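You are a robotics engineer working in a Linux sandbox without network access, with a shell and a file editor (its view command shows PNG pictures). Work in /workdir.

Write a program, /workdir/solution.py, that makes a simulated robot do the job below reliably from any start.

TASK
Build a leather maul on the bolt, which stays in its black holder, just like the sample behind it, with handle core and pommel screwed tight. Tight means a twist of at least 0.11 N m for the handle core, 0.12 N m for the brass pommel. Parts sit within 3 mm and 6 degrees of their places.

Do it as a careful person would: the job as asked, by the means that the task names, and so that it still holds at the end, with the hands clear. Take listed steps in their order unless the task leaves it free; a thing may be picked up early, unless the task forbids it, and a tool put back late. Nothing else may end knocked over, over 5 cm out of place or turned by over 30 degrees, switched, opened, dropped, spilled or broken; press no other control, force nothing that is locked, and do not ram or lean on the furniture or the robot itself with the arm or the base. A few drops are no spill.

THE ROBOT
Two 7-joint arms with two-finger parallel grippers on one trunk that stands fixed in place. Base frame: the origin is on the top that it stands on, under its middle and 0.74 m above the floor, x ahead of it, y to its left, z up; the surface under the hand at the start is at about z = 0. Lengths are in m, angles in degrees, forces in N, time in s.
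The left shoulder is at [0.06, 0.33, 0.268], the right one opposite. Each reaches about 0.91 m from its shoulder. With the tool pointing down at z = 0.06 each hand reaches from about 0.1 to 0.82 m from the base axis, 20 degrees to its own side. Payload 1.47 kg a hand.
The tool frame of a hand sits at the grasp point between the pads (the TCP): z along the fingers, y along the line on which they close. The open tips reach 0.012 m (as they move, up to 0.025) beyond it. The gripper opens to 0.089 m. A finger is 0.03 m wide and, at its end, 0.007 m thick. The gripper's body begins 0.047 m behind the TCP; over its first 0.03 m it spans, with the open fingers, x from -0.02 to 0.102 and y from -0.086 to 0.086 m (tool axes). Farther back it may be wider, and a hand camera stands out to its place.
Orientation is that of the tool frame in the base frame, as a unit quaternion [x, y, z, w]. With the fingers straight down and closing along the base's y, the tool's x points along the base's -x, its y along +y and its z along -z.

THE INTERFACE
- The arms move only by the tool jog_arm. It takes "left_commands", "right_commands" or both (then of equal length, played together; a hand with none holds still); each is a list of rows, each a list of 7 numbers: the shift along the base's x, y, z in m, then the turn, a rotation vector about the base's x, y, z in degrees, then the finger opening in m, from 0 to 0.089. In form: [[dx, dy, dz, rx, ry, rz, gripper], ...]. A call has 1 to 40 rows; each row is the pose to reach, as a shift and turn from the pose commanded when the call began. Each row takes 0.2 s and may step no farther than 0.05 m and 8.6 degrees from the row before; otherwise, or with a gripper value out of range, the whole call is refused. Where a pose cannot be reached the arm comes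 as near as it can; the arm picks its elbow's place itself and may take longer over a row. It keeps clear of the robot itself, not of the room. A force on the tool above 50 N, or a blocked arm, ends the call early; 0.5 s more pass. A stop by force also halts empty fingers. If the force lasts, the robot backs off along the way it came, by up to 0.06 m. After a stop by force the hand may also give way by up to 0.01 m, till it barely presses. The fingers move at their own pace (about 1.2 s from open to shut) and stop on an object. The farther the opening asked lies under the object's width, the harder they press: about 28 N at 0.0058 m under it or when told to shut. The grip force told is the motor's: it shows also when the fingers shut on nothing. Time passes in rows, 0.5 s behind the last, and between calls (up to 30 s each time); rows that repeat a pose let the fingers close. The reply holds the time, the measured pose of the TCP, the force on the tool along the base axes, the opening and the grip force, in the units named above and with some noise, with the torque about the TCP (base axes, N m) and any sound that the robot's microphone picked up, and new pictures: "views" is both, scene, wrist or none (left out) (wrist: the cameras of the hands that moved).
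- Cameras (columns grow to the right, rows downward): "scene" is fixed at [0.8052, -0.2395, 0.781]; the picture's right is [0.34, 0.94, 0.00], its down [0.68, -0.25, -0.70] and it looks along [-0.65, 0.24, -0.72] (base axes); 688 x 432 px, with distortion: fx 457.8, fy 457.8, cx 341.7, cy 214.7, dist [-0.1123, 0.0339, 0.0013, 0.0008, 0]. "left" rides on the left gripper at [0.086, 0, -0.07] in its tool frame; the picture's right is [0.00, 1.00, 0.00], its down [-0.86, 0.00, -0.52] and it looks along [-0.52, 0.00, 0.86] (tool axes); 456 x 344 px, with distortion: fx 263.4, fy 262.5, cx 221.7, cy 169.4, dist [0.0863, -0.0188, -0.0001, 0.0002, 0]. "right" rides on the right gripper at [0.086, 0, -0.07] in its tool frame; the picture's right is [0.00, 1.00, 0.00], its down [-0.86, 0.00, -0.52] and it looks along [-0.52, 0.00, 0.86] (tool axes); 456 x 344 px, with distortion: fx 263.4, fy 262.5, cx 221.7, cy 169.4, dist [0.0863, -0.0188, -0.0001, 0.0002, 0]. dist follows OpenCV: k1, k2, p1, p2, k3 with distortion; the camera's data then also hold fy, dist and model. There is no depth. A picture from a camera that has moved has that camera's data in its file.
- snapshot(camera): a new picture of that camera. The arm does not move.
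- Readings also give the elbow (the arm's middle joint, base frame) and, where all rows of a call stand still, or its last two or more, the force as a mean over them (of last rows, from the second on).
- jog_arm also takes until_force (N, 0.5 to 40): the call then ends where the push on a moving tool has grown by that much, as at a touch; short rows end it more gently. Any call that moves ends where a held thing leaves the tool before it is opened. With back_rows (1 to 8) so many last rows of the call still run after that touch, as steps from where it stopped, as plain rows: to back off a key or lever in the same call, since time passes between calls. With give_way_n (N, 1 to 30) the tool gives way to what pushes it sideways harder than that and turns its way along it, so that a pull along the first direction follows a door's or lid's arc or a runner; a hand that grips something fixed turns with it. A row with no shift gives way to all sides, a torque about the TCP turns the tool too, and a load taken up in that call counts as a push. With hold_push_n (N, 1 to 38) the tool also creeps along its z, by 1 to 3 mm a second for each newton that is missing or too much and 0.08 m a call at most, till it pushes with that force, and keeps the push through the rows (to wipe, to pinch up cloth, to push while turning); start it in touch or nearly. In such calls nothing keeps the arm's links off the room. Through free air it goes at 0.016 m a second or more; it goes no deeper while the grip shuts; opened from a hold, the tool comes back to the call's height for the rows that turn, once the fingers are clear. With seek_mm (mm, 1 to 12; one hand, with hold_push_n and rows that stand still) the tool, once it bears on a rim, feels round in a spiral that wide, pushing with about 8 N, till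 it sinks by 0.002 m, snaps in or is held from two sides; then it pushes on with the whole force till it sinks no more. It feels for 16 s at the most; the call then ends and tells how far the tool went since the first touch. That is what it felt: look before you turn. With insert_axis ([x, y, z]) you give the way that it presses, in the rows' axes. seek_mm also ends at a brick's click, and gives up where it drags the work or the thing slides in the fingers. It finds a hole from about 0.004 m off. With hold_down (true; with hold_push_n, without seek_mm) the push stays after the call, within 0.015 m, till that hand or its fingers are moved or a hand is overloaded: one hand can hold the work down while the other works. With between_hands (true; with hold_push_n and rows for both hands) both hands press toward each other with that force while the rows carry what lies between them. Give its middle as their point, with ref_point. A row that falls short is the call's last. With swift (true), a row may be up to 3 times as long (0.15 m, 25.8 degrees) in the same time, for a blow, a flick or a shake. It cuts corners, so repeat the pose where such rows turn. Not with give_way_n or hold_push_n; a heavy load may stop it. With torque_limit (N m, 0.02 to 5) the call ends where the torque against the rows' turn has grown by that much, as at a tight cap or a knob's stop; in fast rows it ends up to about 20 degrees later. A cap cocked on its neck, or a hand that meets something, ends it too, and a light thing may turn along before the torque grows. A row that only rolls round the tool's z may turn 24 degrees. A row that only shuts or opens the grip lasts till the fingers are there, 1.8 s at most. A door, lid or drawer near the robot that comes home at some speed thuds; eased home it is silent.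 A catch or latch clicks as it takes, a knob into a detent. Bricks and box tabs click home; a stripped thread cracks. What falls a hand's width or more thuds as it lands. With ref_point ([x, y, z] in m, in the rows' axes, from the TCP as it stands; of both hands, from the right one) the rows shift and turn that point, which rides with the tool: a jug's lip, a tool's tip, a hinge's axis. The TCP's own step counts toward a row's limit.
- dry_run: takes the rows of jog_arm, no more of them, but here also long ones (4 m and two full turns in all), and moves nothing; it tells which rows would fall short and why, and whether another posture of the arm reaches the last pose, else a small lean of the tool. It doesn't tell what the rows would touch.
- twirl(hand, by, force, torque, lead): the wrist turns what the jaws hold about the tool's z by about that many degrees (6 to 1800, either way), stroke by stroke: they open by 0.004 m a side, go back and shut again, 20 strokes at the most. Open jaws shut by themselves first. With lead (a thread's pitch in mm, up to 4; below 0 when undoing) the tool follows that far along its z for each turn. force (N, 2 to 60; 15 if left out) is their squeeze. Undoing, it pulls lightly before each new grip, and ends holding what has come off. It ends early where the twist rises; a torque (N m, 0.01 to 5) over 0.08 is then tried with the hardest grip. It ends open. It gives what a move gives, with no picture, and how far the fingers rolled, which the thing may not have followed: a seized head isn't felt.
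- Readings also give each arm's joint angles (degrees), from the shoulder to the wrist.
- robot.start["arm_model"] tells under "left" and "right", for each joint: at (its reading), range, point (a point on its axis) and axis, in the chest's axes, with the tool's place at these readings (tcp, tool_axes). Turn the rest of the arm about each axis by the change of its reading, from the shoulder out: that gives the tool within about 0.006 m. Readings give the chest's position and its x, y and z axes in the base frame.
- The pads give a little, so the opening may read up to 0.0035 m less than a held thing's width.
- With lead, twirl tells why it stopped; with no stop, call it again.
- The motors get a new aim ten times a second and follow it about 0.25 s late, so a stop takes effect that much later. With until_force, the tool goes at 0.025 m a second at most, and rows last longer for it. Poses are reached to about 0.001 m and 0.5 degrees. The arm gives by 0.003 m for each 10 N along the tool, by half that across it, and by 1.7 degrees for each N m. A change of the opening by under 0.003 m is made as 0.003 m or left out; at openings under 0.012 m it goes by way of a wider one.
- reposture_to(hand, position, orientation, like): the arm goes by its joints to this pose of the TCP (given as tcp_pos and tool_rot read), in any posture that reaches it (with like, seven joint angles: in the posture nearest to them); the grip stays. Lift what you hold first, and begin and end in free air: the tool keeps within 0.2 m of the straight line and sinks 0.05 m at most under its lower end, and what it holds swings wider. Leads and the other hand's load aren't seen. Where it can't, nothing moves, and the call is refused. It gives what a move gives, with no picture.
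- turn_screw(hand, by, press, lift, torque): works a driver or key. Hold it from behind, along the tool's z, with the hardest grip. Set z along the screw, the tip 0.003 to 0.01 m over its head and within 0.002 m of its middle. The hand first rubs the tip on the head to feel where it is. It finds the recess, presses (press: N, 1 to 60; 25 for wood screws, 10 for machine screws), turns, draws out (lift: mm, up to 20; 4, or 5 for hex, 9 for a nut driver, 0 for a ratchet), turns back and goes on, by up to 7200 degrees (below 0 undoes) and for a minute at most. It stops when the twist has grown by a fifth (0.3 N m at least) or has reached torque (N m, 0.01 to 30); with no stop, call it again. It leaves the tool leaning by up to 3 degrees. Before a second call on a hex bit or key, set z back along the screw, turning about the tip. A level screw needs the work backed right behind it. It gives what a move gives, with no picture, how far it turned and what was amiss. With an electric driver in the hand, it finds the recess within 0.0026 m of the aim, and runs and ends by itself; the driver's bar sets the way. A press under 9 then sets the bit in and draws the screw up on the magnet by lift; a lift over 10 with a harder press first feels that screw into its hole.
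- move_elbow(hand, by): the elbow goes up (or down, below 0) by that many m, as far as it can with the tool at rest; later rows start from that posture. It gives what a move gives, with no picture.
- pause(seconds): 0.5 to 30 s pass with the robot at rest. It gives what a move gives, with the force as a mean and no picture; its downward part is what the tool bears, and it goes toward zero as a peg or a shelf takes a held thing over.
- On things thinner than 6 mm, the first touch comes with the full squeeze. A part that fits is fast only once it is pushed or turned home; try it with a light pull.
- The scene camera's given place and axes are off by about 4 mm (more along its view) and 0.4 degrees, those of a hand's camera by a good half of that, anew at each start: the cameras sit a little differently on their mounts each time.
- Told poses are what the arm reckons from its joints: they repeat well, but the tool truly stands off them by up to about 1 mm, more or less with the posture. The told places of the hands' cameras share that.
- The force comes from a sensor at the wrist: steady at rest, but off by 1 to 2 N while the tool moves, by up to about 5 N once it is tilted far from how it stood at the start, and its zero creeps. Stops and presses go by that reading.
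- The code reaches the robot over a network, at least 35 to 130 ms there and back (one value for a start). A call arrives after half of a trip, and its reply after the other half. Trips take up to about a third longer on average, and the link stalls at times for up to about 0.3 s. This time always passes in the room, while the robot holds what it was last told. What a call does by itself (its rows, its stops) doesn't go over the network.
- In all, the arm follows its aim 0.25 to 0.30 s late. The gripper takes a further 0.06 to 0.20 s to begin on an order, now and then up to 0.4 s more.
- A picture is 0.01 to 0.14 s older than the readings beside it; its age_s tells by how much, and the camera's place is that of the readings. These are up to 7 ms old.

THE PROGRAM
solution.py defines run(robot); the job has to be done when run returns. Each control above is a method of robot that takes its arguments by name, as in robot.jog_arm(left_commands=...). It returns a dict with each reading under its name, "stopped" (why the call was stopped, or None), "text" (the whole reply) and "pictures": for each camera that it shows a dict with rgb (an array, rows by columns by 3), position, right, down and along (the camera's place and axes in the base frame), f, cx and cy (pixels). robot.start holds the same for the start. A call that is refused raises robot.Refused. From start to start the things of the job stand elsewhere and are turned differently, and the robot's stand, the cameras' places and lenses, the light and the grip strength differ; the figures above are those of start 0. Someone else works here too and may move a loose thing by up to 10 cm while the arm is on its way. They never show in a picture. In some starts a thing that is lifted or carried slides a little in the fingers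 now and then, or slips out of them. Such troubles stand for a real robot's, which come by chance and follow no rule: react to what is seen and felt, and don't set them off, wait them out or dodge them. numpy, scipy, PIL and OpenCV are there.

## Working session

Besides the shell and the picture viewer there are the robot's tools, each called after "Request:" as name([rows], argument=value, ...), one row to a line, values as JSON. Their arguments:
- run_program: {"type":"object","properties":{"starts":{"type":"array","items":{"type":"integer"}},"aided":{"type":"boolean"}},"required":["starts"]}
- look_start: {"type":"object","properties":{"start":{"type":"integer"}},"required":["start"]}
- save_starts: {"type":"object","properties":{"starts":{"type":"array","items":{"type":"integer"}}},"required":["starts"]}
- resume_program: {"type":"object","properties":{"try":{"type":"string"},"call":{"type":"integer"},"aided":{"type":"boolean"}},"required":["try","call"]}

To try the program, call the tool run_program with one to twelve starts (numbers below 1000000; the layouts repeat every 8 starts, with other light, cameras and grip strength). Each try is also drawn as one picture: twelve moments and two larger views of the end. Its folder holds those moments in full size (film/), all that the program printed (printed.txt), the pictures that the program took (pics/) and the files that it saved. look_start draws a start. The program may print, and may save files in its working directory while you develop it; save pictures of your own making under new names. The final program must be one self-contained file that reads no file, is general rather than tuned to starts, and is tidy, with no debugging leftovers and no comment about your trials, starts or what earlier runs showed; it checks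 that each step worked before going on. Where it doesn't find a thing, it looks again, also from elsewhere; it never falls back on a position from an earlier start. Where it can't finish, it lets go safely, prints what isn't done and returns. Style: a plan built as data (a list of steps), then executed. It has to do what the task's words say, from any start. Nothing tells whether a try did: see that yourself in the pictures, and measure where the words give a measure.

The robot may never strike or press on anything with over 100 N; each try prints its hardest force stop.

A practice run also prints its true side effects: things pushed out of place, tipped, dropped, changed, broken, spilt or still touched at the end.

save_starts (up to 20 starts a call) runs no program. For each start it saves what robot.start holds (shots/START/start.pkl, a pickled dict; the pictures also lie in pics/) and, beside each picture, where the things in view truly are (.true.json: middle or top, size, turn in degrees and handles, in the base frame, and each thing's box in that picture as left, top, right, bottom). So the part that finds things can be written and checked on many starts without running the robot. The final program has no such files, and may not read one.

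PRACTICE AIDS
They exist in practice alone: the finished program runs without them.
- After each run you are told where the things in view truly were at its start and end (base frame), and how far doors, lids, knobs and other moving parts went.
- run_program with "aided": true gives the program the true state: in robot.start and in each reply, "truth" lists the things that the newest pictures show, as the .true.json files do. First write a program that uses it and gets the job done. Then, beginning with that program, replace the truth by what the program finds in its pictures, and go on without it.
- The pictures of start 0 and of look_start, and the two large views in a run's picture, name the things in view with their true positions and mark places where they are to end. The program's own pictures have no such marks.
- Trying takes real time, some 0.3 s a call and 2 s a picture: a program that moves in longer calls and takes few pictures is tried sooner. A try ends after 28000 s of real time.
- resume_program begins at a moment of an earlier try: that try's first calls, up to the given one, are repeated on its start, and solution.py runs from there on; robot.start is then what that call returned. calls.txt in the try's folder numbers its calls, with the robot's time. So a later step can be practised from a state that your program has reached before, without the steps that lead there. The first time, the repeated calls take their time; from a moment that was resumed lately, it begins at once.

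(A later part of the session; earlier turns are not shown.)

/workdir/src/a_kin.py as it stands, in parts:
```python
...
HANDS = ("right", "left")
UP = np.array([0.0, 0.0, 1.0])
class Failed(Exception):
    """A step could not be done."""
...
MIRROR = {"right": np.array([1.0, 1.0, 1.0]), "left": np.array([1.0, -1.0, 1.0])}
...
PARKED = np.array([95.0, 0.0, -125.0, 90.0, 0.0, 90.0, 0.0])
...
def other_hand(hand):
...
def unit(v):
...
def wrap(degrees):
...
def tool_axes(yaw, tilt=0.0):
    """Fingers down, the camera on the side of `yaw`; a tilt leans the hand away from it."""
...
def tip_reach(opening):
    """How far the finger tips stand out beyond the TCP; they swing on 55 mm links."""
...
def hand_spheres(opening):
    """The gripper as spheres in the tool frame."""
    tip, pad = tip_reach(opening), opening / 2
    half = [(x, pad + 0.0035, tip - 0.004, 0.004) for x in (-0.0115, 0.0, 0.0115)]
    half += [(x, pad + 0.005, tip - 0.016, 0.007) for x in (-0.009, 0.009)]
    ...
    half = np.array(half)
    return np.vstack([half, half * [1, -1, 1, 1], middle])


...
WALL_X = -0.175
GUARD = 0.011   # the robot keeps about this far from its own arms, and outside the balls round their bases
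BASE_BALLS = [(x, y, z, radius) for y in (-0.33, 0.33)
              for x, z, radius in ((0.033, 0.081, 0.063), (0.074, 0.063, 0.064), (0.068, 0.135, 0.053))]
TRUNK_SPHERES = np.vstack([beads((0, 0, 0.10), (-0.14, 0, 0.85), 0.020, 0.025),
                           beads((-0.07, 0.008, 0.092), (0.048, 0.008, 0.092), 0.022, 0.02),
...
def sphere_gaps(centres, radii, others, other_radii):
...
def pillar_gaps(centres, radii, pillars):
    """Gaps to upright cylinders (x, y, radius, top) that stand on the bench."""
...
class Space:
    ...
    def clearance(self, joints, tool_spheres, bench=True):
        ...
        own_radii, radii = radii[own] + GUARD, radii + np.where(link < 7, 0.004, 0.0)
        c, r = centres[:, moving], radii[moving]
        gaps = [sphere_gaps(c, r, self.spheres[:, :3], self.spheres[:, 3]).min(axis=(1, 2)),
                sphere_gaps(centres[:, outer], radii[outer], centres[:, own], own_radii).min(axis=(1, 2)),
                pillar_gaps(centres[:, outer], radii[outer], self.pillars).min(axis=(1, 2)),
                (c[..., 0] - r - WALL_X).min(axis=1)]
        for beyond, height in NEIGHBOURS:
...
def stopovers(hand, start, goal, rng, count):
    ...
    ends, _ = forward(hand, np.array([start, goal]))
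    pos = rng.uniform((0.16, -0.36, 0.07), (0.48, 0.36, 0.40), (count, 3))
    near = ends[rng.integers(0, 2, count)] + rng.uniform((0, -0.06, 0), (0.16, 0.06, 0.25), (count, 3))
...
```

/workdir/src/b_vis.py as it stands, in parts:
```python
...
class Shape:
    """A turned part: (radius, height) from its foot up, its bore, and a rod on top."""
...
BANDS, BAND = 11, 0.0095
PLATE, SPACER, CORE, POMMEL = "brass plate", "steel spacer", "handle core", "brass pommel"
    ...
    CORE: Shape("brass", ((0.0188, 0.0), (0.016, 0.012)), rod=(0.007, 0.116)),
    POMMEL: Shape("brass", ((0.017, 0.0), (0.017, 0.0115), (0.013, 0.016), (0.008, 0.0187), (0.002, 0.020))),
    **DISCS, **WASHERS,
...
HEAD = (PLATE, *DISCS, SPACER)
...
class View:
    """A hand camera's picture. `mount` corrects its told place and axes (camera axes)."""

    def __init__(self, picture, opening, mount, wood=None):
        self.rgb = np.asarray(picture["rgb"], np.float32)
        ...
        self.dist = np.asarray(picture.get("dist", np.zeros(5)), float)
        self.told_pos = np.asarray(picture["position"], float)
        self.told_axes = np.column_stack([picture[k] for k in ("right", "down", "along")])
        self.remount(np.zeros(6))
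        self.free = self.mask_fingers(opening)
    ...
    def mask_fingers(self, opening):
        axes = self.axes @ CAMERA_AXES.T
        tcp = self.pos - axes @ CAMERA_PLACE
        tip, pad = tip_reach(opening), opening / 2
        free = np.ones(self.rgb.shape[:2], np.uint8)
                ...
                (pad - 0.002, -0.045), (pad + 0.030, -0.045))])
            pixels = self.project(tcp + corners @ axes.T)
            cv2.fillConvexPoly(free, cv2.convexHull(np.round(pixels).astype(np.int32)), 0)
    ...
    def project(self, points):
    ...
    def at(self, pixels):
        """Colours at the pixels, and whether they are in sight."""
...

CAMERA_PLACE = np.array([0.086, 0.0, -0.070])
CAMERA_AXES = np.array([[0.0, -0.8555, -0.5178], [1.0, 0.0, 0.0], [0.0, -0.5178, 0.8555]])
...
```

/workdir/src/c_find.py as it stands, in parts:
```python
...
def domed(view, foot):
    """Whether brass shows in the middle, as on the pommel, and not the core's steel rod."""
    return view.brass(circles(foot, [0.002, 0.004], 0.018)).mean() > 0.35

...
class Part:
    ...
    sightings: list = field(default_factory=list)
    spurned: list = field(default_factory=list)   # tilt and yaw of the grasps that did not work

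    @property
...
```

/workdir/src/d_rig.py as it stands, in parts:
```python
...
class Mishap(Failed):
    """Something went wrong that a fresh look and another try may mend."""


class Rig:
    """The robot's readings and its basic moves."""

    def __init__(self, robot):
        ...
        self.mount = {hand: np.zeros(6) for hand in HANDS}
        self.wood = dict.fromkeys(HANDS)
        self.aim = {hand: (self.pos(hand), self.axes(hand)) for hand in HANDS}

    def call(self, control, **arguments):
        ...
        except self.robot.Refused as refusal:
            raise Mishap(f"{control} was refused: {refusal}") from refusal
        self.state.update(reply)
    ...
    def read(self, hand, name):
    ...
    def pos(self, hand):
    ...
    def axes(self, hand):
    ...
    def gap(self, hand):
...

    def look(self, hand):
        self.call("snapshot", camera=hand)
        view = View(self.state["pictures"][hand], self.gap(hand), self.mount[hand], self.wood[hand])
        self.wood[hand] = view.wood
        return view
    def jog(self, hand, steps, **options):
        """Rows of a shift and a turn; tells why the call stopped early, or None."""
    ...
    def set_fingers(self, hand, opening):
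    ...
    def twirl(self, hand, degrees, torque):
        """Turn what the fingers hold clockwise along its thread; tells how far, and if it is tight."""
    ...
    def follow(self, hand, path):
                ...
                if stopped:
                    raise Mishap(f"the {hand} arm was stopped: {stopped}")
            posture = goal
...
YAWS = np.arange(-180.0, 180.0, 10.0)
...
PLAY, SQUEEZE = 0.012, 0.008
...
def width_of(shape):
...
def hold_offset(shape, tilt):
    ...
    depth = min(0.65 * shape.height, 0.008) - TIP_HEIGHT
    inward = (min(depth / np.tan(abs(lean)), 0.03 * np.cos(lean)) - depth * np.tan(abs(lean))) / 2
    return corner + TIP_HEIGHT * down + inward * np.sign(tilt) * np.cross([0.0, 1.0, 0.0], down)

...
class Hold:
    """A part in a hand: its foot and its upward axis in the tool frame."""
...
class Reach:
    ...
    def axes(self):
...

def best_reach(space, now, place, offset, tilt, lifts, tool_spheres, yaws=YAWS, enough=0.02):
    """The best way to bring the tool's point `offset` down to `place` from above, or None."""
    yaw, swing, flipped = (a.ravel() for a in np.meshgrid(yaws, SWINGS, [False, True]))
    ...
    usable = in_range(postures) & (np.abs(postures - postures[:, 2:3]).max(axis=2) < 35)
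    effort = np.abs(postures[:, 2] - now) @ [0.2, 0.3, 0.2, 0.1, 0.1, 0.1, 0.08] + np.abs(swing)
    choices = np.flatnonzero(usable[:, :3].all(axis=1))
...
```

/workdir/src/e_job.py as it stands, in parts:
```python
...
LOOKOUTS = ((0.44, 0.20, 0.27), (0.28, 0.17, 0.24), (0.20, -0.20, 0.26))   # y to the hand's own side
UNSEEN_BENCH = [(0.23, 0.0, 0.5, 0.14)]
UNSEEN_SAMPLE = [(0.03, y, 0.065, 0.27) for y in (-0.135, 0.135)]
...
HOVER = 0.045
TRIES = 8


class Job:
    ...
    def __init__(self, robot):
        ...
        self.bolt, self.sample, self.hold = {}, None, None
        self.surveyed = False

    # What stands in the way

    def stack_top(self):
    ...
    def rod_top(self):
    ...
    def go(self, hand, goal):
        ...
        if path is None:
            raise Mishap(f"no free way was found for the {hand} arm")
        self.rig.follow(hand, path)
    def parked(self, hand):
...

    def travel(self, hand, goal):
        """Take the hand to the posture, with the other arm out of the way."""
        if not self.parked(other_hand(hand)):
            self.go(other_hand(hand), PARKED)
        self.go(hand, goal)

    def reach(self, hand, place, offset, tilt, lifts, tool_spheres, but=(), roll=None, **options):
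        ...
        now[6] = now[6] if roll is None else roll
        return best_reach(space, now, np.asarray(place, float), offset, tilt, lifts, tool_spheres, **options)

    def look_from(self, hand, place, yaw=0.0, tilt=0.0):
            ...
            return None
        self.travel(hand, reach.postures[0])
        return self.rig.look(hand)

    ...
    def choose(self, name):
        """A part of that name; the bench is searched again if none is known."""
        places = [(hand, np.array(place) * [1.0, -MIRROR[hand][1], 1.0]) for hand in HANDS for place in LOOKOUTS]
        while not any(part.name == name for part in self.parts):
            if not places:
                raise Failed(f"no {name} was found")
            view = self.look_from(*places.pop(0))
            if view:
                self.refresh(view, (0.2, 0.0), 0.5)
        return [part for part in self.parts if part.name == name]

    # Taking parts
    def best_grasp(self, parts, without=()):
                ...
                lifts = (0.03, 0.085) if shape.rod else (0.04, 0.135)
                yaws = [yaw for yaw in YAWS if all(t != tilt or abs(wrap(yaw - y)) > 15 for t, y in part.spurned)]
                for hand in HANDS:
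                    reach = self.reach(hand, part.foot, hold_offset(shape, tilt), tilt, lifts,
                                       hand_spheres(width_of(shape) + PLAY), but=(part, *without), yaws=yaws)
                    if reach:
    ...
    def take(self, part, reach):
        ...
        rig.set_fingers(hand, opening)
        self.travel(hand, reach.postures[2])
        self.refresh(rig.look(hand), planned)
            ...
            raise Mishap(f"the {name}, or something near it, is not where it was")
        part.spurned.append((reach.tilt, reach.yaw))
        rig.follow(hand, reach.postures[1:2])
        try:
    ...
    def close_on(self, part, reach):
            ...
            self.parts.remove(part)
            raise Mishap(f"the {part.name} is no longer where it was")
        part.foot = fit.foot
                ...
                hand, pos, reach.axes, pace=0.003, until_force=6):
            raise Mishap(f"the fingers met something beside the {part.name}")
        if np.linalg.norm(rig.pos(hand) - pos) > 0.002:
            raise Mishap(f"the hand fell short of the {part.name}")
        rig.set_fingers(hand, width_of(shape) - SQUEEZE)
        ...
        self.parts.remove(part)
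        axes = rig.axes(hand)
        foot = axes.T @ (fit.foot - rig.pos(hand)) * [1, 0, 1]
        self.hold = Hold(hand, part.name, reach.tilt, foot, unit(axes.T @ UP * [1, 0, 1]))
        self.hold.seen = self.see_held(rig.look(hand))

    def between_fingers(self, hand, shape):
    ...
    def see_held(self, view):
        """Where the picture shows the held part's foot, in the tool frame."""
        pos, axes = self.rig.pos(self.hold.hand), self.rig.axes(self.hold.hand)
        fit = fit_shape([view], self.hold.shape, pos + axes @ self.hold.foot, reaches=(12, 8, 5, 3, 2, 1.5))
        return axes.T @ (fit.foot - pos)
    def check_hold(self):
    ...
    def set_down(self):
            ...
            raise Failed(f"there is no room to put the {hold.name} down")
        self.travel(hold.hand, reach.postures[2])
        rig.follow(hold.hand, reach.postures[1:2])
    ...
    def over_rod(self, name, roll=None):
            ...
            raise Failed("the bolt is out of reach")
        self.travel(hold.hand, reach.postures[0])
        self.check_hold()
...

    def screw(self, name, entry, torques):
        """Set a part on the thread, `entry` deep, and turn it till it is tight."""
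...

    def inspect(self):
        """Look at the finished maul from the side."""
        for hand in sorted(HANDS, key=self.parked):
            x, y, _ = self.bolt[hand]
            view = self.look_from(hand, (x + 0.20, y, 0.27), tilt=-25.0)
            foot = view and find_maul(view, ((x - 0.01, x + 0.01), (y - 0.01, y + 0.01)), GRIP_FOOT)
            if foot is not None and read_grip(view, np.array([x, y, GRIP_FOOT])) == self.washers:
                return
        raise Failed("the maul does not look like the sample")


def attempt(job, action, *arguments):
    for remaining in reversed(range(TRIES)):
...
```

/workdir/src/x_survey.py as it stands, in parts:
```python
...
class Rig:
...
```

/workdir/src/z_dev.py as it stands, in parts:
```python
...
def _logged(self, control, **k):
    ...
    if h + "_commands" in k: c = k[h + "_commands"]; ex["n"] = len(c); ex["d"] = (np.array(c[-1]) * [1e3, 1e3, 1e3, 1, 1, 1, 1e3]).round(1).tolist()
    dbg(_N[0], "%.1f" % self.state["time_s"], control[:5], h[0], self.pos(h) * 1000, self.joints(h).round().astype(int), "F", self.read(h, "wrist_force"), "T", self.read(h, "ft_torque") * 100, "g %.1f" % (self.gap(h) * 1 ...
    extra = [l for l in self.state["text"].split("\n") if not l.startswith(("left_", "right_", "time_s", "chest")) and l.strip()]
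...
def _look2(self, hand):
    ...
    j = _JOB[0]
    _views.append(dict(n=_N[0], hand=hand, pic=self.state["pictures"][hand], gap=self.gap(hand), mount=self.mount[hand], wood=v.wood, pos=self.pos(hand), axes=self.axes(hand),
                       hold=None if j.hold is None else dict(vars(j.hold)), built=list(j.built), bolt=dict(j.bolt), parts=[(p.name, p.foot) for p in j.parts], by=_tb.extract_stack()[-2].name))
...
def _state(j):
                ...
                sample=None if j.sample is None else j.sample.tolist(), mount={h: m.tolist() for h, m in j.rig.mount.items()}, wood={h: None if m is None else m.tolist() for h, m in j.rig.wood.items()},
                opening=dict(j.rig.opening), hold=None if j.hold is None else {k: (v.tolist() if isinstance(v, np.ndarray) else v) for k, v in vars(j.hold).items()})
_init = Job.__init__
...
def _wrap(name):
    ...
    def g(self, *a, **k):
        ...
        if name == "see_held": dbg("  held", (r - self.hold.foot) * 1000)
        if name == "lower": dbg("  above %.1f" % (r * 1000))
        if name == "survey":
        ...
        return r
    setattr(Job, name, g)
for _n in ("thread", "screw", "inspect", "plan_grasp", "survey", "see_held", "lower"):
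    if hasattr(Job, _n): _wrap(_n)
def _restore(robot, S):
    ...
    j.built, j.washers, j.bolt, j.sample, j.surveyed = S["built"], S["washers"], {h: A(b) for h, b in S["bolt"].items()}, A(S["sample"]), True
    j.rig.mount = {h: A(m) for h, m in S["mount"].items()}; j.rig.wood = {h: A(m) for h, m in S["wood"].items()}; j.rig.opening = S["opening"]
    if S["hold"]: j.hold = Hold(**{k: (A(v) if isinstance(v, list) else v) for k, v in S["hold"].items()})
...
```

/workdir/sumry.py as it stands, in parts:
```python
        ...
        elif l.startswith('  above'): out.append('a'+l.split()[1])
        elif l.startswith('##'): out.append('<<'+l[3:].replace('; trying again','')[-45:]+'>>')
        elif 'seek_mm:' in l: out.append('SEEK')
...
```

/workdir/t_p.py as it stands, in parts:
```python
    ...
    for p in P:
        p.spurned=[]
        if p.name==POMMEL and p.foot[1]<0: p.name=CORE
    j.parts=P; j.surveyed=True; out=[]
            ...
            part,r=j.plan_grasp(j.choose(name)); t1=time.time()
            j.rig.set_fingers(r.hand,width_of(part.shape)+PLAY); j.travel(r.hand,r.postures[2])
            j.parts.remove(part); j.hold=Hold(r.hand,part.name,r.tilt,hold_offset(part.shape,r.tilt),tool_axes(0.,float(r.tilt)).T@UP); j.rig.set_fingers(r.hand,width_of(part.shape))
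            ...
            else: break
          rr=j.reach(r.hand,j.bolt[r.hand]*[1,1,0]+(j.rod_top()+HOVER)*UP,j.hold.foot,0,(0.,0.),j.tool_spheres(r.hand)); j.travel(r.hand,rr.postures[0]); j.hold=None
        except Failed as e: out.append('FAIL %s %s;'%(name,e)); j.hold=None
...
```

```bash
cd /workdir && cp -r src tmp/src_014 && python3 - <<'E'
import re
def sub(f,a,b,n=1):
    s=open(f).read(); assert s.count(a)>=1,(f,a); assert n==0 or s.count(a)==n,(f,a,s.count(a)); open(f,'w').write(s.replace(a,b))
A,B,C,D,E='src/a_kin.py src/b_vis.py src/c_find.py src/d_rig.py src/e_job.py'.split()
sub(A,'''    """The gripper as spheres in the tool frame."""
    tip, pad = tip_reach(opening), opening / 2
''','''    """The gripper as spheres in the tool frame; the first two mark the middles of the pads."""
    tip, pad = tip_reach(opening), opening / 2
    pads = [(0, side * (pad + 0.002), tip - 0.014, 0.002) for side in (-1, 1)]
''')
sub(A,"np.vstack([half, half * [1, -1, 1, 1], middle])","np.vstack([pads, half, half * [1, -1, 1, 1], middle])")
sub(A,'''GUARD = 0.011   # the robot keeps about this far from its own arms, and outside the balls round their bases
BASE_BALLS = [(x, y, z, radius) for y in (-0.33, 0.33)
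              for x, z, radius in ((0.033, 0.081, 0.063), (0.074, 0.063, 0.064), (0.068, 0.135, 0.053))]
''','''# The robot keeps GUARD from its own arms and stays outside the balls round their bases;
# the middles of its pads keep PAD_GUARD from those balls.
GUARD, PAD_GUARD = 0.011, 0.024
BASE_BALLS = np.array([(x, y, z, radius) for y in (-0.33, 0.33) for x, z, radius in (
    (0.033, 0.081, 0.063), (0.074, 0.063, 0.064), (0.068, 0.135, 0.053))])
''')
sub(A,'''        c, r = centres[:, moving], radii[moving]
''','''        c, r, pads = centres[:, moving], radii[moving], centres[:, link == 7][:, :2]
''')
sub(A,'''                pillar_gaps(centres[:, outer], radii[outer], self.pillars).min(axis=(1, 2)),
''','''                sphere_gaps(pads, np.full(2, PAD_GUARD), BASE_BALLS[:, :3], BASE_BALLS[:, 3]).min(axis=(1, 2)),
                pillar_gaps(centres[:, outer], radii[outer], self.pillars).min(axis=(1, 2)),
''')
sub(A,"rng.uniform((0.16, -0.36, 0.07), (0.48, 0.36, 0.40), (count, 3))","rng.uniform((0.16, -0.36, 0.16), (0.48, 0.36, 0.40), (count, 3))")
sub(B,'''    POMMEL: Shape("brass", ((0.017, 0.0), (0.017, 0.0115), (0.013, 0.016), (0.008, 0.0187), (0.002, 0.020))),''',
'''    POMMEL: Shape("brass", ((0.0162, 0.0), (0.0167, 0.012), (0.015, 0.014), (0.0117, 0.0154),
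                            (0.007, 0.0164), (0.0014, 0.0168))),''')
sub(B,'''    def __init__(self, picture, opening, mount, wood=None):''','''    def __init__(self, picture, opening, mount, wood=None, stray=0.0):''')
sub(B,'''        self.told_pos = np.asarray(picture["position"], float)
        self.told_axes = np.column_stack([picture[k] for k in ("right", "down", "along")])
''','''        self.told_pos = np.asarray(picture["position"], float) - stray
        self.told_axes = np.column_stack([picture[k] for k in ("right", "down", "along")])
        self.tool_axes = self.told_axes @ CAMERA_AXES.T
        self.tcp = self.told_pos - self.tool_axes @ CAMERA_PLACE
''')
sub(B,'''        axes = self.axes @ CAMERA_AXES.T
        tcp = self.pos - axes @ CAMERA_PLACE
''','')
sub(B,"self.project(tcp + corners @ axes.T)","self.project(self.tcp + corners @ self.tool_axes.T)")
sub(B,"CAMERA_PLACE = np.array([0.086, 0.0, -0.070])","CAMERA_PLACE = np.array([0.08565, 0.0, -0.0698])")
sub(C,'''    spurned: list = field(default_factory=list)   # tilt and yaw of the grasps that did not work
''','')
sub(C,"[0.002, 0.004], 0.018)","[0.002, 0.004], 0.016)")
sub(D,'''    """Something went wrong that a fresh look and another try may mend."""
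''','''    """Something went wrong that a fresh look and another try may mend."""


class Blocked(Mishap):
    """The way that the hand chose is barred, so another try has to take another one."""
''')
sub(D,'''        self.wood = dict.fromkeys(HANDS)
''','''        self.wood = dict.fromkeys(HANDS)
        self.strays = {hand: [] for hand in HANDS}
''')
sub(D,'raise Mishap(f"{control} was refused','raise Blocked(f"{control} was refused')
sub(D,'''    def look(self, hand):
        self.call("snapshot", camera=hand)
        view = View(self.state["pictures"][hand], self.gap(hand), self.mount[hand], self.wood[hand])
''','''    def twist(self, hand):
        """The clockwise twist with which the hand bears on what it holds."""
        return self.read(hand, "ft_torque")[2]

    def look(self, hand):
        """A picture, placed so that it agrees with the hand's own reckoning of where it is."""
        self.call("snapshot", camera=hand)
        picture = self.state["pictures"][hand]
        self.strays[hand].append(picture["position"] - self.pos(hand) - self.axes(hand) @ CAMERA_PLACE)
        view = View(picture, self.gap(hand), self.mount[hand], self.wood[hand], np.mean(self.strays[hand], axis=0))
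''')
sub(D,'''raise Mishap(f"the {hand} arm was stopped: {stopped}")''','''raise Blocked(f"the {hand} arm was {stopped}")''')
sub(D,'''    inward = (min(depth / np.tan(abs(lean)), 0.03 * np.cos(lean)) - depth * np.tan(abs(lean))) / 2
''','''    inward = 0.75 * min(depth / np.tan(abs(lean)), 0.03 * np.cos(lean)) - 0.25 * depth * np.tan(abs(lean))
''')
sub(D,'''def best_reach(space, now, place, offset, tilt, lifts, tool_spheres, yaws=YAWS, enough=0.02):
    """The best way to bring the tool's point `offset` down to `place` from above, or None."""''',
'''def best_reach(space, now, shunned, place, offset, tilt, lifts, tool_spheres, yaws=YAWS, enough=0.02):
    """The best way, unlike the shunned ones, to bring the tool's point `offset` down to `place`; or None."""''')
sub(D,'''    effort = np.abs(postures[:, 2] - now)''','''    for other in shunned:
        if other.hand == space.hand and np.linalg.norm(pos - other.pos, axis=1).min() < 0.015:
            usable[(other.tilt == tilt) & (np.abs(wrap(yaw - other.yaw)) < 15)] = False
            usable[np.abs(postures[:, 0] - other.postures[0])[:, :6].max(axis=1) < 8] = False
    effort = np.abs(postures[:, 2] - now)''')
E
python3 - <<'E'
s=open('/workdir/src/e_job.py').read()
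def sub(a,b):
    global s
    assert s.count(a)==1,(a,s.count(a)); s=s.replace(a,b)
sub('''UNSEEN_BENCH =''','''SEARCH_POSTS = [(x, y, 0.26) for x in (0.19, 0.33, 0.48) for y in (-0.27, -0.09, 0.09, 0.27)]
UNSEEN_BENCH =''')
sub("TRIES = 8\n",'''TRIES = 10
# How deep a part slips over its thread before that bites, the twist that it needs, and the twist aimed at.
THREADS = {CORE: (0.004, 0.11, 0.15), POMMEL: (0.003, 0.12, 0.18)}
FEWEST_TURNS, MOST_TURNS = 2.5, 6.0
''')
sub('''        self.surveyed = False

''','''        self.surveyed = False
        self.course, self.shunned = None, []

''')
sub('''raise Mishap(f"no free way''','''raise Blocked(f"no free way''')
sub('''    def travel(self, hand, goal):
        """Take the hand to the posture, with the other arm out of the way."""
        if not self.parked(other_hand(hand)):
            self.go(other_hand(hand), PARKED)
        self.go(hand, goal)
''','''    def travel(self, reach):
        """Take a hand to the top of its way down, with the other arm out of the way."""
        self.course = reach
        if not self.parked(other_hand(reach.hand)):
            self.go(other_hand(reach.hand), PARKED)
        self.go(reach.hand, reach.postures[2])
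''')
sub("best_reach(space, now, np.asarray","best_reach(space, now, self.shunned, np.asarray")
sub("self.travel(hand, reach.postures[0])\n        return self.rig.look","self.travel(reach)\n        return self.rig.look")
sub('''        places = [(hand, np.array(place) * [1.0, -MIRROR[hand][1], 1.0]) for hand in HANDS for place in LOOKOUTS]
        while not any(part.name == name for part in self.parts):
            if not places:
                raise Failed(f"no {name} was found")
            view = self.look_from(*places.pop(0))
            if view:
                self.refresh(view, (0.2, 0.0), 0.5)
        return [part for part in self.parts if part.name == name]
''','''        for hand in sorted(HANDS, key=self.parked):
            here = self.rig.pos(hand) + [0.04, 0.0, 0.0]
            for post in sorted(SEARCH_POSTS, key=lambda post: np.linalg.norm(post - here)):
                if parts := [part for part in self.parts if part.name == name]:
                    return parts
                if view := self.look_from(hand, post):
                    self.refresh(view, (0.2, 0.0), 0.5)
        raise Failed(f"no {name} was found")
''')
sub('''                yaws = [yaw for yaw in YAWS if all(t != tilt or abs(wrap(yaw - y)) > 15 for t, y in part.spurned)]
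''','')
sub(", but=(part, *without), yaws=yaws)",", but=(part, *without))")
sub("self.travel(hand, reach.postures[2])","self.travel(reach)")
sub("        part.spurned.append((reach.tilt, reach.yaw))\n","")
sub('raise Mishap(f"the {part.name} is no longer','raise Blocked(f"the {part.name} is no longer')
sub('raise Mishap(f"the fingers met','raise Blocked(f"the fingers met')
sub('raise Mishap(f"the hand fell short','raise Blocked(f"the hand fell short')
sub('''        axes = rig.axes(hand)
        foot = axes.T @ (fit.foot - rig.pos(hand)) * [1, 0, 1]
        self.hold = Hold(hand, part.name, reach.tilt, foot, unit(axes.T @ UP * [1, 0, 1]))
        self.hold.seen = self.see_held(rig.look(hand))
''','''        view = rig.look(hand)
        foot, up = np.array([fit.foot - view.tcp, UP]) @ view.tool_axes * [1, 0, 1]
        self.hold = Hold(hand, part.name, reach.tilt, foot, unit(up))
        self.hold.seen = self.see_held(view)
''')
sub('''        pos, axes = self.rig.pos(self.hold.hand), self.rig.axes(self.hold.hand)
''','''        pos, axes = view.tcp, view.tool_axes
''')
sub("self.travel(hold.hand, reach.postures[2])","self.travel(reach)")
sub("self.travel(hold.hand, reach.postures[0])","self.travel(reach)")
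i=s.index("    def screw(self"); k=s.index("    def inspect(self")
s=s[:i]+'''    def thread_band(self, band):
        self.thread(self.washers[band])

    def screw(self, name):
        """Set a part on its thread and turn it till it is tight."""
        entry, needed, aimed = THREADS[name]
        self.fetch(name)
        rig, hand = self.rig, self.hold.hand
        level = self.over_rod(name, roll=-110 * MIRROR[hand][1])
        try:
            self.enter(hand, level + self.rod_top() - entry)
            turned = 200
            stopped = rig.jog(hand, rolls(turned, 10), hold_push_n=5, torque_limit=0.1)
            while not stopped and turned < 360 * MOST_TURNS:
                stroke, stopped = rig.twirl(hand, 480, aimed - 0.02)
                turned += stroke
            twist = self.tighten(aimed) if turned > 360 * FEWEST_TURNS else 0.0
            if twist < needed / 2:
                self.unscrew(turned)
                raise Mishap(f"the thread of the {name} did not take")
            self.let_go()
            self.built.append(name)
            if twist < needed:
                raise Failed(f"the {name} took a twist of only {twist:.2f} N m")
        finally:
            self.withdraw(hand)

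    def tighten(self, aimed):
        """Turn on by small steps, as far as the aim or the grip allows; tells the twist reached."""
        rig, hand = self.rig, self.hold.hand
        rig.jog(hand, np.zeros((4, 6)))
        at_rest, twists = rig.twist(hand), []
        rig.set_fingers(hand, width_of(self.hold.shape) - SQUEEZE)
        while len(twists) < 6 and max(twists, default=0.0) < aimed:
            rig.jog(hand, rolls(8, 4)[[0, 1, 2, 3, 3, 3]])
            twists.append(rig.twist(hand) - at_rest)
        return max(twists)

    def unscrew(self, turned):
        """Take the part off its thread again, to be set down and gripped afresh."""
        hold = self.hold
        self.rig.twirl(hold.hand, -min(turned + 360, 1800), 0.3)
        self.rig.set_fingers(hold.hand, width_of(hold.shape) - SQUEEZE)
        hold.seen = None

'''+s[k:]
i=s.index("def attempt(")
s=s[:i].rstrip()+'''

    # Keeping on

    def attempt(self, action, *arguments):
        """Do a step, trying again after each mishap."""
        self.shunned = []
        for remaining in reversed(range(TRIES)):
            try:
                return action(self, *arguments)
            except Mishap as mishap:
                if not remaining:
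                    raise
                print(f"{mishap}; trying again")
                if isinstance(mishap, Blocked) and self.course:
                    self.shunned.append(self.course)

    def empty_hands(self):
        self.check_hold()
        if self.hold:
            self.set_down()


PLAN = [
    ("find the bolt, the sample and the parts", Job.survey),
    *[(f"put on the {name}", Job.thread, name) for name in HEAD],
    (f"screw the {CORE} tight", Job.screw, CORE),
    *[(f"put on leather washer {band + 1} of {BANDS}", Job.thread_band, band) for band in range(BANDS)],
    (f"screw the {POMMEL} tight", Job.screw, POMMEL),
    ("compare the maul with the sample", Job.inspect),
]


def run(robot):
    job = Job(robot)
    for index, (_, *step) in enumerate(PLAN):
        try:
            job.attempt(*step)
        except Failed as failure:
            print(f"Stopped because {failure}. Not done: {'; '.join(words for words, *_ in PLAN[index:])}.")
            break
    else:
        print("The maul is built.")
    try:
        job.attempt(Job.empty_hands)
    except Failed as failure:
        print(f"A part is still held, because {failure}.")
'''
open('/workdir/src/e_job.py','w').write(s)
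d=open('/workdir/src/d_rig.py').read()
d=d.replace('''class Rig:''','''def rolls(degrees, count):
    """Rows that turn a hand clockwise about the vertical."""
    return np.outer(np.linspace(0, degrees, count + 1)[1:], [0, 0, 0, 0, 0, -1])


class Rig:''')
open('/workdir/src/d_rig.py','w').write(d)
z=open('/workdir/src/z_dev.py').read()
z=z.replace('''    setattr(Job, name, g)
for _n''','''    setattr(Job, name, g)
    PLAN[:] = [(w, g if act is f else act, *rest) for w, act, *rest in PLAN]
for _n''').replace('''"see_held", "lower"):''','''"see_held", "lower", "tighten"):''').replace('''        if name == "lower"''','''        if name == "tighten": dbg("  twist %.3f" % r)
        if name == "lower"''').replace("pic=self.state[\"pictures\"][hand],","pic=dict(self.state[\"pictures\"][hand], position=v.told_pos),").replace('''"g %.1f" % (self.gap(h) * 1000)''','''"g %.1f/%.0f" % (self.gap(h) * 1000, self.read(h, "gripper_force"))''').replace('''self.read(h, "ft_torque") * 100''','''(self.read(h, "ft_torque") * 1000).round().astype(int)''')
z=z.replace("opening=dict(j.rig.opening),","opening=dict(j.rig.opening), strays={h: [np.mean(s, axis=0).tolist()] * 20 if s else [] for h, s in j.rig.strays.items()},").replace('''j.rig.opening = S["opening"]''','''j.rig.opening = S["opening"]; j.rig.strays = S.get("strays", j.rig.strays)''')
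open('/workdir/src/z_dev.py','w').write(z)
t=open('/workdir/t_p.py').read().replace("j.travel(r.hand,r.postures[2])","j.travel(r)").replace("j.travel(r.hand,rr.postures[0])","j.travel(rr)").replace("        p.spurned=[]\n","")
open('/workdir/t_p.py','w').write(t)
m=open('/workdir/sumry.py').read().replace("        elif l.startswith('##')","        elif l.startswith('  twist'): out.append('TW'+l.split()[1])\n        elif l.startswith('##')")
open('/workdir/sumry.py','w').write(m)
E
./build.sh dev; (timeout 560 python3 t_p.py 0 1 2 3 > tmp/p1.txt 2>&1 &) ; timeout 560 python3 t_p.py 4 5 6 7 > tmp/p2.txt 2>&1; sleep 5; cat tmp/p1.txt tmp/p2.txt | sed -E 's/[a-z0-9 ]{7}\([-0-9,]*\):[lr] t0 c(20|1[0-9]) [0-9]+s; ?//g'
```

```text
1556 solution.py
4 survey moves 31 1.6
brass p(121,-225):l t-10 c19 1s; tan was(292,56):r t-10 c20 2s; brass p(154,322):r t-20 c6 9s; 
5 survey moves 29 1.3
tan was(117,54):l t-10 c17 2s; brass p(168,338):r t-10 c12 1s; 
6 survey moves 31 1.4
tan was(80,226):r t-10 c11 1s; 
7 survey moves 29 1.4
50 mm r(118,-253):l t-20 c13 2s; brass p(93,228):r t-10 c3 18s; 
```

```bash
cd /workdir && sleep 20; cat tmp/p1.txt | sed -E 's/[a-z0-9 ]{7}\([-0-9,]*\):[lr] t0 c(20|1[0-9]) [0-9]+s; ?//g'; for l in 2 3 4 7; do echo L$l; python3 t_t.py $l "brass pommel" | sed -e 's/| own [0-9][0-9][0-9][^|]*|/|/' | cut -c1-170; done
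```

```text
L2
[0.037 0.229 0.   ] [] [0.006 0.13  0.123]
r 0 yaw -135.0 sw -30.0 c -6 sph -6 L7[  0  61 -55]>[ 33 330  81  63] | pil 0 L7[ -41    0 -100]>[ 60 330  47 320]
r -10 yaw -70.0 sw -45.0 c 9 sph 16 L7[ -41    0 -125]>[ 60 330 188  61] | pil 9 L6>[  6 130  18 250]
r -20 yaw -55.0 sw -15.0 c 5 sph 13 L7[  0 -47 -37]>[ 74 330  63  64] | pil 5 L7[   0   44 -168]>[  6 130  18 250]
r -30 yaw -60.0 sw 0.0 c -0 sph 19 L7[ -8 -30  -9]>[ 74 330  63  64] | pil -0 L7[  0  61 -55]>[  6 130  30  70]
r -40 yaw -30.0 sw -30.0 c 1 sph 1 L7[  0 -61 -55]>[ 74 330  63  64] | pil 2 L7[  0  36 -23]>[ 46 175   7  32]
r 20 yaw 135.0 sw -30.0 c 1 sph 1 L7[ 87   0 -72]>[ 33 330  81  63] | pil 2 L7[  0 -61 -55]>[  6 130  30  70]
r 30 yaw 120.0 sw -45.0 c -0 sph 7 L7[ 87   0 -72]>[ 33 330  81  63] | pil -0 L7[  0 -61 -55]>[  6 130  30  70]
r 40 yaw 150.0 sw -30.0 c 1 sph 1 L7[  0  61 -55]>[ 74 330  63  64] | pil 2 L7[  0 -36 -23]>[ 46 175   7  32]
r 50 yaw 145.0 sw 0.0 c -3 sph 12 L7[  0  36 -23]>[ 74 330  63  64] | pil -3 L7[  0 -36 -23]>[ 46 175   7  32]
r 60 yaw 160.0 sw 0.0 c -6 sph 1 L7[  0  61 -55]>[ 74 330  63  64] | pil -6 L7[  0 -36 -23]>[ 46 175   7  32]
r 70 yaw 165.0 sw 30.0 c -5 sph -0 L7[  0  61 -55]>[ 74 330  63  64] | pil -2 L7[  0 -36 -23]>[ 46 175   7  32]
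l -30 yaw -60.0 sw -45.0 c -0 sph 19 L7[ -8 -30  -9]>[ 74 330  63  64] | own 44 L7[ -41    0 -100]>[ 60 330 188] | pil -0 L7[  0  61 -55]>[  6 130  30  70]
l -40 yaw -30.0 sw 30.0 c 1 sph 1 L7[  0 -61 -55]>[ 74 330  63  64] | own 5 L6>[ 38 248 268] | pil 2 L7[  0  36 -23]>[ 46 175   7  32]
l 30 yaw 120.0 sw -45.0 c -0 sph 7 L7[ 87   0 -72]>[ 33 330  81  63] | own 14 L7[ 87   0 -72]>[ 60 330 188] | pil -0 L7[  0 -61 -55]>[  6 130  30  70]
l 40 yaw 150.0 sw -30.0 c 1 sph 1 L7[  0  61 -55]>[ 74 330  63  64] | own 28 L7[ 87   0 -72]>[ 60 330 188] | pil 2 L7[  0 -36 -23]>[ 46 175   7  32]
l 50 yaw 145.0 sw -30.0 c -3 sph 12 L7[  0  36 -23]>[ 74 330  63  64] | own 34 L7[ 87   0 -72]>[ 60 330 188] | pil -3 L7[  0 -36 -23]>[ 46 175   7  32]
l 60 yaw 160.0 sw 0.0 c -6 sph 1 L7[  0  61 -55]>[ 74 330  63  64] | own 40 L7[ 87   0 -72]>[ 60 330 188] | pil -6 L7[  0 -36 -23]>[ 46 175   7  32]
l 70 yaw 165.0 sw 0.0 c -5 sph -0 L7[  0  61 -55]>[ 74 330  63  64] | own 48 L7[ 87   0 -72]>[ 60 330 188] | pil -2 L7[  0 -36 -23]>[ 46 175   7  32]
L3
[0.08 0.25 0.  ] [] [0.006 0.13  0.123]
r -10 yaw -40.0 sw -30.0 c -6 sph -6 L7[ -41    0 -100]>[ 68 330 135  53] | pil -1 L7[-12 -26  19]>[ 60 330  64  12]
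r -20 yaw -80.0 sw -45.0 c 4 sph 4 L7[ -41    0 -100]>[ 68 330 135  53] | pil 6 L7[-12  26  19]>[ 60 330  64  12]
r -30 yaw -85.0 sw 15.0 c 5 sph 15 L7[-12 -26  19]>[ 74 330  63  64] | pil 5 L7[-12  26  19]>[ 60 330  64  12]
r -40 yaw -85.0 sw -60.0 c 6 sph 14 L7[-12 -26  19]>[ 74 330  63  64] | pil 8 L7[   0   44 -168]>[  6 130  18 250]
r 40 yaw 125.0 sw -15.0 c -5 sph -5 L7[ 87   0 -72]>[ 68 330 135  53] | pil 2 L7[ 87   0 -72]>[ 60 330  47 320]
r 50 yaw 95.0 sw -45.0 c 8 sph 14 L7[12 26 19]>[ 74 330  63  64] | pil 11 L7[   0  -12 -130]>[  6 130  24 110]
r 60 yaw 115.0 sw 0.0 c 2 sph 6 L6>[48 -8 92 22] | pil 5 L7[  0 -47 -37]>[ 46 175   7  32]
r 70 yaw 130.0 sw 45.0 c -5 sph 3 L7[12 26 19]>[ 74 330  63  64] | pil -4 L6>[226   0   7 118]
l -30 yaw -85.0 sw -45.0 c 5 sph 15 L7[-12 -26  19]>[ 74 330  63  64] | own 28 L7[ -41    0 -100]>[ 60 330 188] | pil 5 L7[-12  26  19]>[ 60 330  64  12]
l -40 yaw -85.0 sw 0.0 c 6 sph 14 L7[-12 -26  19]>[ 74 330  63  64] | own 49 L7[ -41    0 -100]>[ 60 330 188] | pil 8 L7[   0   44 -168]>[  6 130  18 250]
l 40 yaw 125.0 sw -15.0 c -5 sph -5 L7[ 87   0 -72]>[ 68 330 135  53] | own 2 L7[ 87   0 -72]>[ 60 330 188] | pil 2 L7[ 87   0 -72]>[ 60 330  47 320]
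l 50 yaw 95.0 sw -30.0 c 8 sph 14 L7[12 26 19]>[ 74 330  63  64] | own 20 L7[ 87   0 -72]>[ 60 330 188] | pil 11 L7[   0  -12 -130]>[  6 130  24 110]
l 60 yaw 100.0 sw -45.0 c 8 sph 13 L7[12 26 19]>[ 74 330  63  64] | own 42 L7[ 87   0 -72]>[ 60 330 188] | pil 8 L7[  0 -32 -67]>[ 46 175   7  32]
l 70 yaw 130.0 sw -15.0 c -5 sph 3 L7[12 26 19]>[ 74 330  63  64] | own 61 L7[ 87   0 -72]>[ 60 330 188] | pil 3 L6>[226   0   7 118]
L4
[0.154 0.322 0.   ] [] [0.006 0.13  0.123]
r -10 yaw -45.0 sw -30.0 c 0 sph 0 L7[ -41    0 -100]>[ 68 330 135  53] | pil 9 L7[-12  26  19]>[ 60 330  64  12]
r -20 yaw -5.0 sw 15.0 c 8 sph 10 L7[ -41    0 -100]>[ 68 330 135  53] | pil 20 L7[-12  26  19]>[ 60 330  64  12]
r -30 yaw -5.0 sw -15.0 c 7 sph 16 L7[-12 -26  19]>[ 74 330  63  64] | pil 19 L7[-12  26  19]>[ 60 330  64  12]
r -40 yaw -5.0 sw -15.0 c 7 sph 15 L7[-12 -26  19]>[ 74 330  63  64] | pil 20 L7[-12  26  19]>[ 60 330  64  12]
r 40 yaw 160.0 sw 15.0 c 0 sph 0 L7[ 87   0 -72]>[ 68 330 135  53] | pil 14 L7[ 87   0 -72]>[ 60 330  47 320]
r 50 yaw 175.0 sw -15.0 c 9 sph 15 L7[12 26 19]>[ 74 330  63  64] | pil 23 L7[ 12 -26  19]>[ 60 330  64  12]
r 60 yaw 175.0 sw 0.0 c 10 sph 16 L7[12 26 19]>[ 74 330  63  64] | pil 26 L7[ 12 -26  19]>[ 60 330  64  12]
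r 70 yaw 150.0 sw -15.0 c -5 sph 7 L7[ 12 -26  19]>[ 74 330  63  64] | pil 17 L7[  0 -26  19]>[ 60 330  64  12]
l -30 yaw -5.0 sw -30.0 c 7 sph 16 L7[-12 -26  19]>[ 74 330  63  64] | own 40 L7[ -41    0 -100]>[ 60 330 188] | pil 19 L7[-12  26  19]>[ 60 330  64  12]
l -40 yaw -5.0 sw -30.0 c 7 sph 15 L7[-12 -26  19]>[ 74 330  63  64] | own 15 L6>[143 347 268] | pil 20 L7[-12  26  19]>[ 60 330  64  12]
l 40 yaw -170.0 sw 60.0 c 0 sph 0 L7[ 87   0 -72]>[ 68 330 135  53] | own 12 L7[ 87   0 -72]>[ 60 330 188] | pil 14 L7[ 87   0 -72]>[ 60 330  47 320]
l 50 yaw 175.0 sw -30.0 c 9 sph 15 L7[12 26 19]>[ 74 330  63  64] | own 32 L7[ 87   0 -72]>[ 60 330 188] | pil 23 L7[ 12 -26  19]>[ 60 330  64  12]
l 60 yaw 175.0 sw -30.0 c 10 sph 16 L7[12 26 19]>[ 74 330  63  64] | own 53 L7[ 87   0 -72]>[ 60 330 188] | pil 26 L7[ 12 -26  19]>[ 60 330  64  12]
l 70 yaw -175.0 sw 45.0 c -5 sph 13 L7[12 26 19]>[ 74 330  63  64] | own 72 L7[ 87   0 -72]>[140 360 268] | pil 24 L7[ 0 26 19]>[ 60 330  64  12]
L7
[0.094 0.228 0.   ] [] [0.056 0.13  0.123]
r 0 yaw -35.0 sw -30.0 c 1 sph 1 L7[ -41    0 -125]>[ 60 330 188  61] | pil 6 L7[ -41    0 -100]>[ 60 330  47 320]
r -10 yaw -75.0 sw -45.0 c 9 sph 15 L7[ -41    0 -100]>[ 68 330 135  53] | pil 9 L6>[ 56 130  18 250]
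r -20 yaw -60.0 sw -15.0 c 5 sph 29 L2>[  68 -330  135   53] | pil 5 L7[   0   44 -168]>[ 56 130  18 250]
r -30 yaw -15.0 sw 0.0 c 4 sph 7 L7[  0 -47 -37]>[ 74 330  63  64] | pil 5 L7[  0  36 -23]>[ 96 175   7  32]
r -40 yaw -10.0 sw -15.0 c 3 sph 8 L7[  0 -36 -23]>[ 74 330  63  64] | pil 5 L7[  0  36 -23]>[ 96 175   7  32]
r 20 yaw 160.0 sw 30.0 c 4 sph 7 L7[  0  47 -37]>[ 74 330  63  64] | pil 4 L7[ -8 -30  -9]>[ 96 175   7  32]
r 30 yaw 165.0 sw -30.0 c 4 sph 7 L7[  0  47 -37]>[ 74 330  63  64] | pil 5 L7[  0 -36 -23]>[ 96 175   7  32]
r 40 yaw 170.0 sw -15.0 c 3 sph 8 L7[  0  36 -23]>[ 74 330  63  64] | pil 5 L7[  0 -36 -23]>[ 96 175   7  32]
r 50 yaw 170.0 sw -30.0 c 4 sph 13 L7[  0  36 -23]>[ 74 330  63  64] | pil 5 L7[  0 -36 -23]>[ 96 175   7  32]
r 60 yaw 170.0 sw 0.0 c 5 sph 15 L7[ 9 28  7]>[ 74 330  63  64] | pil 6 L7[  0 -36 -23]>[ 96 175   7  32]
r 70 yaw -180.0 sw 15.0 c -5 sph 13 L7[  0  36 -23]>[ 74 330  63  64] | pil 12 L7[  9 -28   7]>[ 96 175   7  32]
l -30 yaw -35.0 sw -30.0 c 2 sph 18 L7[ -9 -28   7]>[ 74 330  63  64] | own 48 L7[ -41    0 -100]>[ 60 330 188] | pil 2 L7[  0  61 -55]>[ 56 130  30  70]
l -40 yaw -10.0 sw 30.0 c 3 sph 8 L7[  0 -36 -23]>[ 74 330  63  64] | own 46 L5>[ 61 327 268] | pil 5 L7[  0  36 -23]>[ 96 175   7  32]
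l 30 yaw 145.0 sw -30.0 c 2 sph 8 L7[ 87   0 -72]>[ 68 330 135  53] | own 15 L7[ 87   0 -72]>[ 60 330 188] | pil 2 L7[  0 -61 -55]>[ 56 130  30  70]
l 40 yaw 170.0 sw 0.0 c 3 sph 8 L7[  0  36 -23]>[ 74 330  63  64] | own 29 L7[ 87   0 -72]>[ 60 330 188] | pil 5 L7[  0 -36 -23]>[ 96 175   7  32]
l 50 yaw 170.0 sw -15.0 c 4 sph 13 L7[  0  36 -23]>[ 74 330  63  64] | own 23 L6>[134 289 268] | pil 5 L7[  0 -36 -23]>[ 96 175   7  32]
l 60 yaw 170.0 sw 0.0 c 5 sph 15 L7[ 9 28  7]>[ 74 330  63  64] | own 51 L7[ 87   0 -72]>[101 255 268] | pil 6 L7[  0 -36 -23]>[ 96 175   7  32]
l 70 yaw -180.0 sw 45.0 c -5 sph 13 L7[  0  36 -23]>[ 74 330  63  64] | own 63 L7[ 87   0 -72]>[ 60 330 188] | pil 12 L7[  9 -28   7]>[ 96 175   7  32]
```

```bash
cd /workdir && cat tmp/p1.txt; ps aux | grep t_p | head -3; (timeout 280 python3 -u t_p.py 0 1 > tmp/p1.txt 2>&1 &) ; timeout 280 python3 -u t_p.py 2 3 > tmp/p2.txt 2>&1; sleep 5; cat tmp/p1.txt tmp/p2.txt | sed -E 's/[a-z0-9 ]{7}\([-0-9,]*\):[lr] t0 c(20|1[0-9]) [0-9]+s; ?//g'
```

```text
0 survey moves 33 1.7
brass p(243,-312):l t0 c19 0s; 58 mm r(237,-113):l t0 c20 0s; 54 mm r(141,-95):l t0 c20 0s; 50 mm r(111,-214):l t-10 c20 1s; 50 mm r(320,-210):l t0 c20 0s; 46 mm r(339,-85):l t0 c20 0s; 42 mm r(211,-197):l t0 c20 0s; steel s(353,-319):l t0 c20 1s; handle (67,-134):l t0 c20 0s; black w(106,112):r t0 c20 1s; tan was(357,21):r t0 c20 2s; brown w(123,175):r t0 c20 1s; brown w(254,239):r t0 c20 1s; red was(376,210):r t0 c20 1s; tan was(152,241):r t0 c14 2s; red was(244,101):l t0 c19 1s; brown w(332,275):l t0 c20 1s; brown w(333,325):l t0 c20 0s; tan was(141,1):l t0 c12 1s; black w(340,123):r t0 c20 0s; FAIL brass pommel the brass pommel is out of reach;
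1 survey moves 31 1.6
brass p(147,-207):l t0 c20 0s; 58 mm r(413,-108):l t0 c20 0s; 54 mm r(247,-116):l t0 c20 0s; 50 mm r(15,-236):l t-10 c10 2s; 50 mm r(190,-199):l t0 c20 0s; 46 mm r(383,-25):l t0 c20 0s; 42 mm r(330,-96):l t0 c20 0s; steel s(393,-203):l t0 c20 0s; handle (48,-144):l t0 c20 0s; black w(220,262):r t0 c20 0s; tan was(172,196):r t0 c20 2s; brown w(318,219):r t0 c20 1s; brown w(93,92):r t0 c18 1s; red was(337,124):r t0 c20 0s; tan was(300,53):l t0 c14 2s; red was(259,128):l t0 c20 0s; brown w(368,289):l t0 c20 1s; brown w(290,318):r t0 c20 1s; tan was(108,-3):r t-10 c17 1s; tan was(150,-139):l t0 c20 0s; black w(167,114):r t0 c17 0s; brass p(97,207):r t0 c13 0s;
2 survey moves 31 1.3
brass p(260,-298):l t0 c19 0s; 58 mm r(411,-107):l t0 c20 0s; 54 mm r(99,-5):l t-10 c10 2s; 54 mm r(370,-39):l t0 c20 0s; 50 mm r(137,-212):l t0 c19 0s; 46 mm r(289,-115):l t0 c20 0s; 42 mm r(274,-186):l t0 c20 0s; steel s(329,-299):l t0 c20 0s; handle (70,-89):l t0 c18 0s; black w(330,195):l t0 c20 0s; tan was(143,160):r t0 c20 1s; brown w(107,84):r t0 c19 4s; brown w(299,102):l t0 c20 4s; red was(418,179):r t0 c20 1s; tan was(361,70):r t0 c20 1s; red was(223,94):l t0 c13 1s; brown w(324,303):l t50 c8 37s; brown w(330,220):r t0 c20 0s; brown w(325,319):r t0 c20 0s; tan was(182,306):r t0 c10 0s; black w(240,243):r t0 c20 0s; brass p(36,228):r t-10 c4 6s; brass p(160,180):r t0 c20 0s;
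3 survey moves 32 1.0
brass p(216,-309):l t0 c20 0s; 58 mm r(321,-253):l t0 c20 0s; 54 mm r(99,-6):l t-10 c11 1s; 54 mm r(280,-220):l t0 c20 0s; 50 mm r(128,-227):l t-10 c20 1s; 50 mm r(270,-220):l t0 c20 0s; 46 mm r(353,-137):l t0 c20 0s; 42 mm r(218,-126):l t0 c20 0s; steel s(419,-184):l t0 c20 0s; handle (63,-135):l t0 c20 0s; black w(337,104):r t0 c20 0s; tan was(371,17):r t0 c20 0s; brown w(416,75):r t0 c20 1s; brown w(166,202):r t0 c20 1s; red was(295,283):r t0 c19 1s; tan was(114,131):r t0 c20 0s; red was(223,95):l t0 c13 1s; brown w(360,298):l t0 c20 1s; brown w(182,288):l t-40 c7 17s; brown w(190,210):r t0 c20 1s; tan was(80,192):r t0 c12 1s; black w(371,168):r t0 c20 0s; brass p(80,250):l t-40 c4 10s; brass p(160,180):r t0 c20 0s;
agent     4117  0.0  0.0   4320  2620 ?        S    12:49   0:00 grep t_p
0 survey moves 33 1.6
50 mm r(111,-214):l t-10 c20 1s; FAIL brass pommel the brass pommel is out of reach;
1 survey moves 31 1.4
50 mm r(15,-236):l t-10 c10 2s; tan was(108,-3):r t-10 c17 1s; 
2 survey moves 31 1.6
54 mm r(99,-5):l t-10 c10 2s; brown w(324,303):l t50 c8 39s; brass p(36,228):r t-10 c4 9s; 
3 survey moves 32 1.3
54 mm r(99,-6):l t-10 c11 2s; 50 mm r(128,-227):l t-10 c20 1s; brown w(182,288):l t-40 c7 16s; brass p(80,250):l t-40 c4 8s; 
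```

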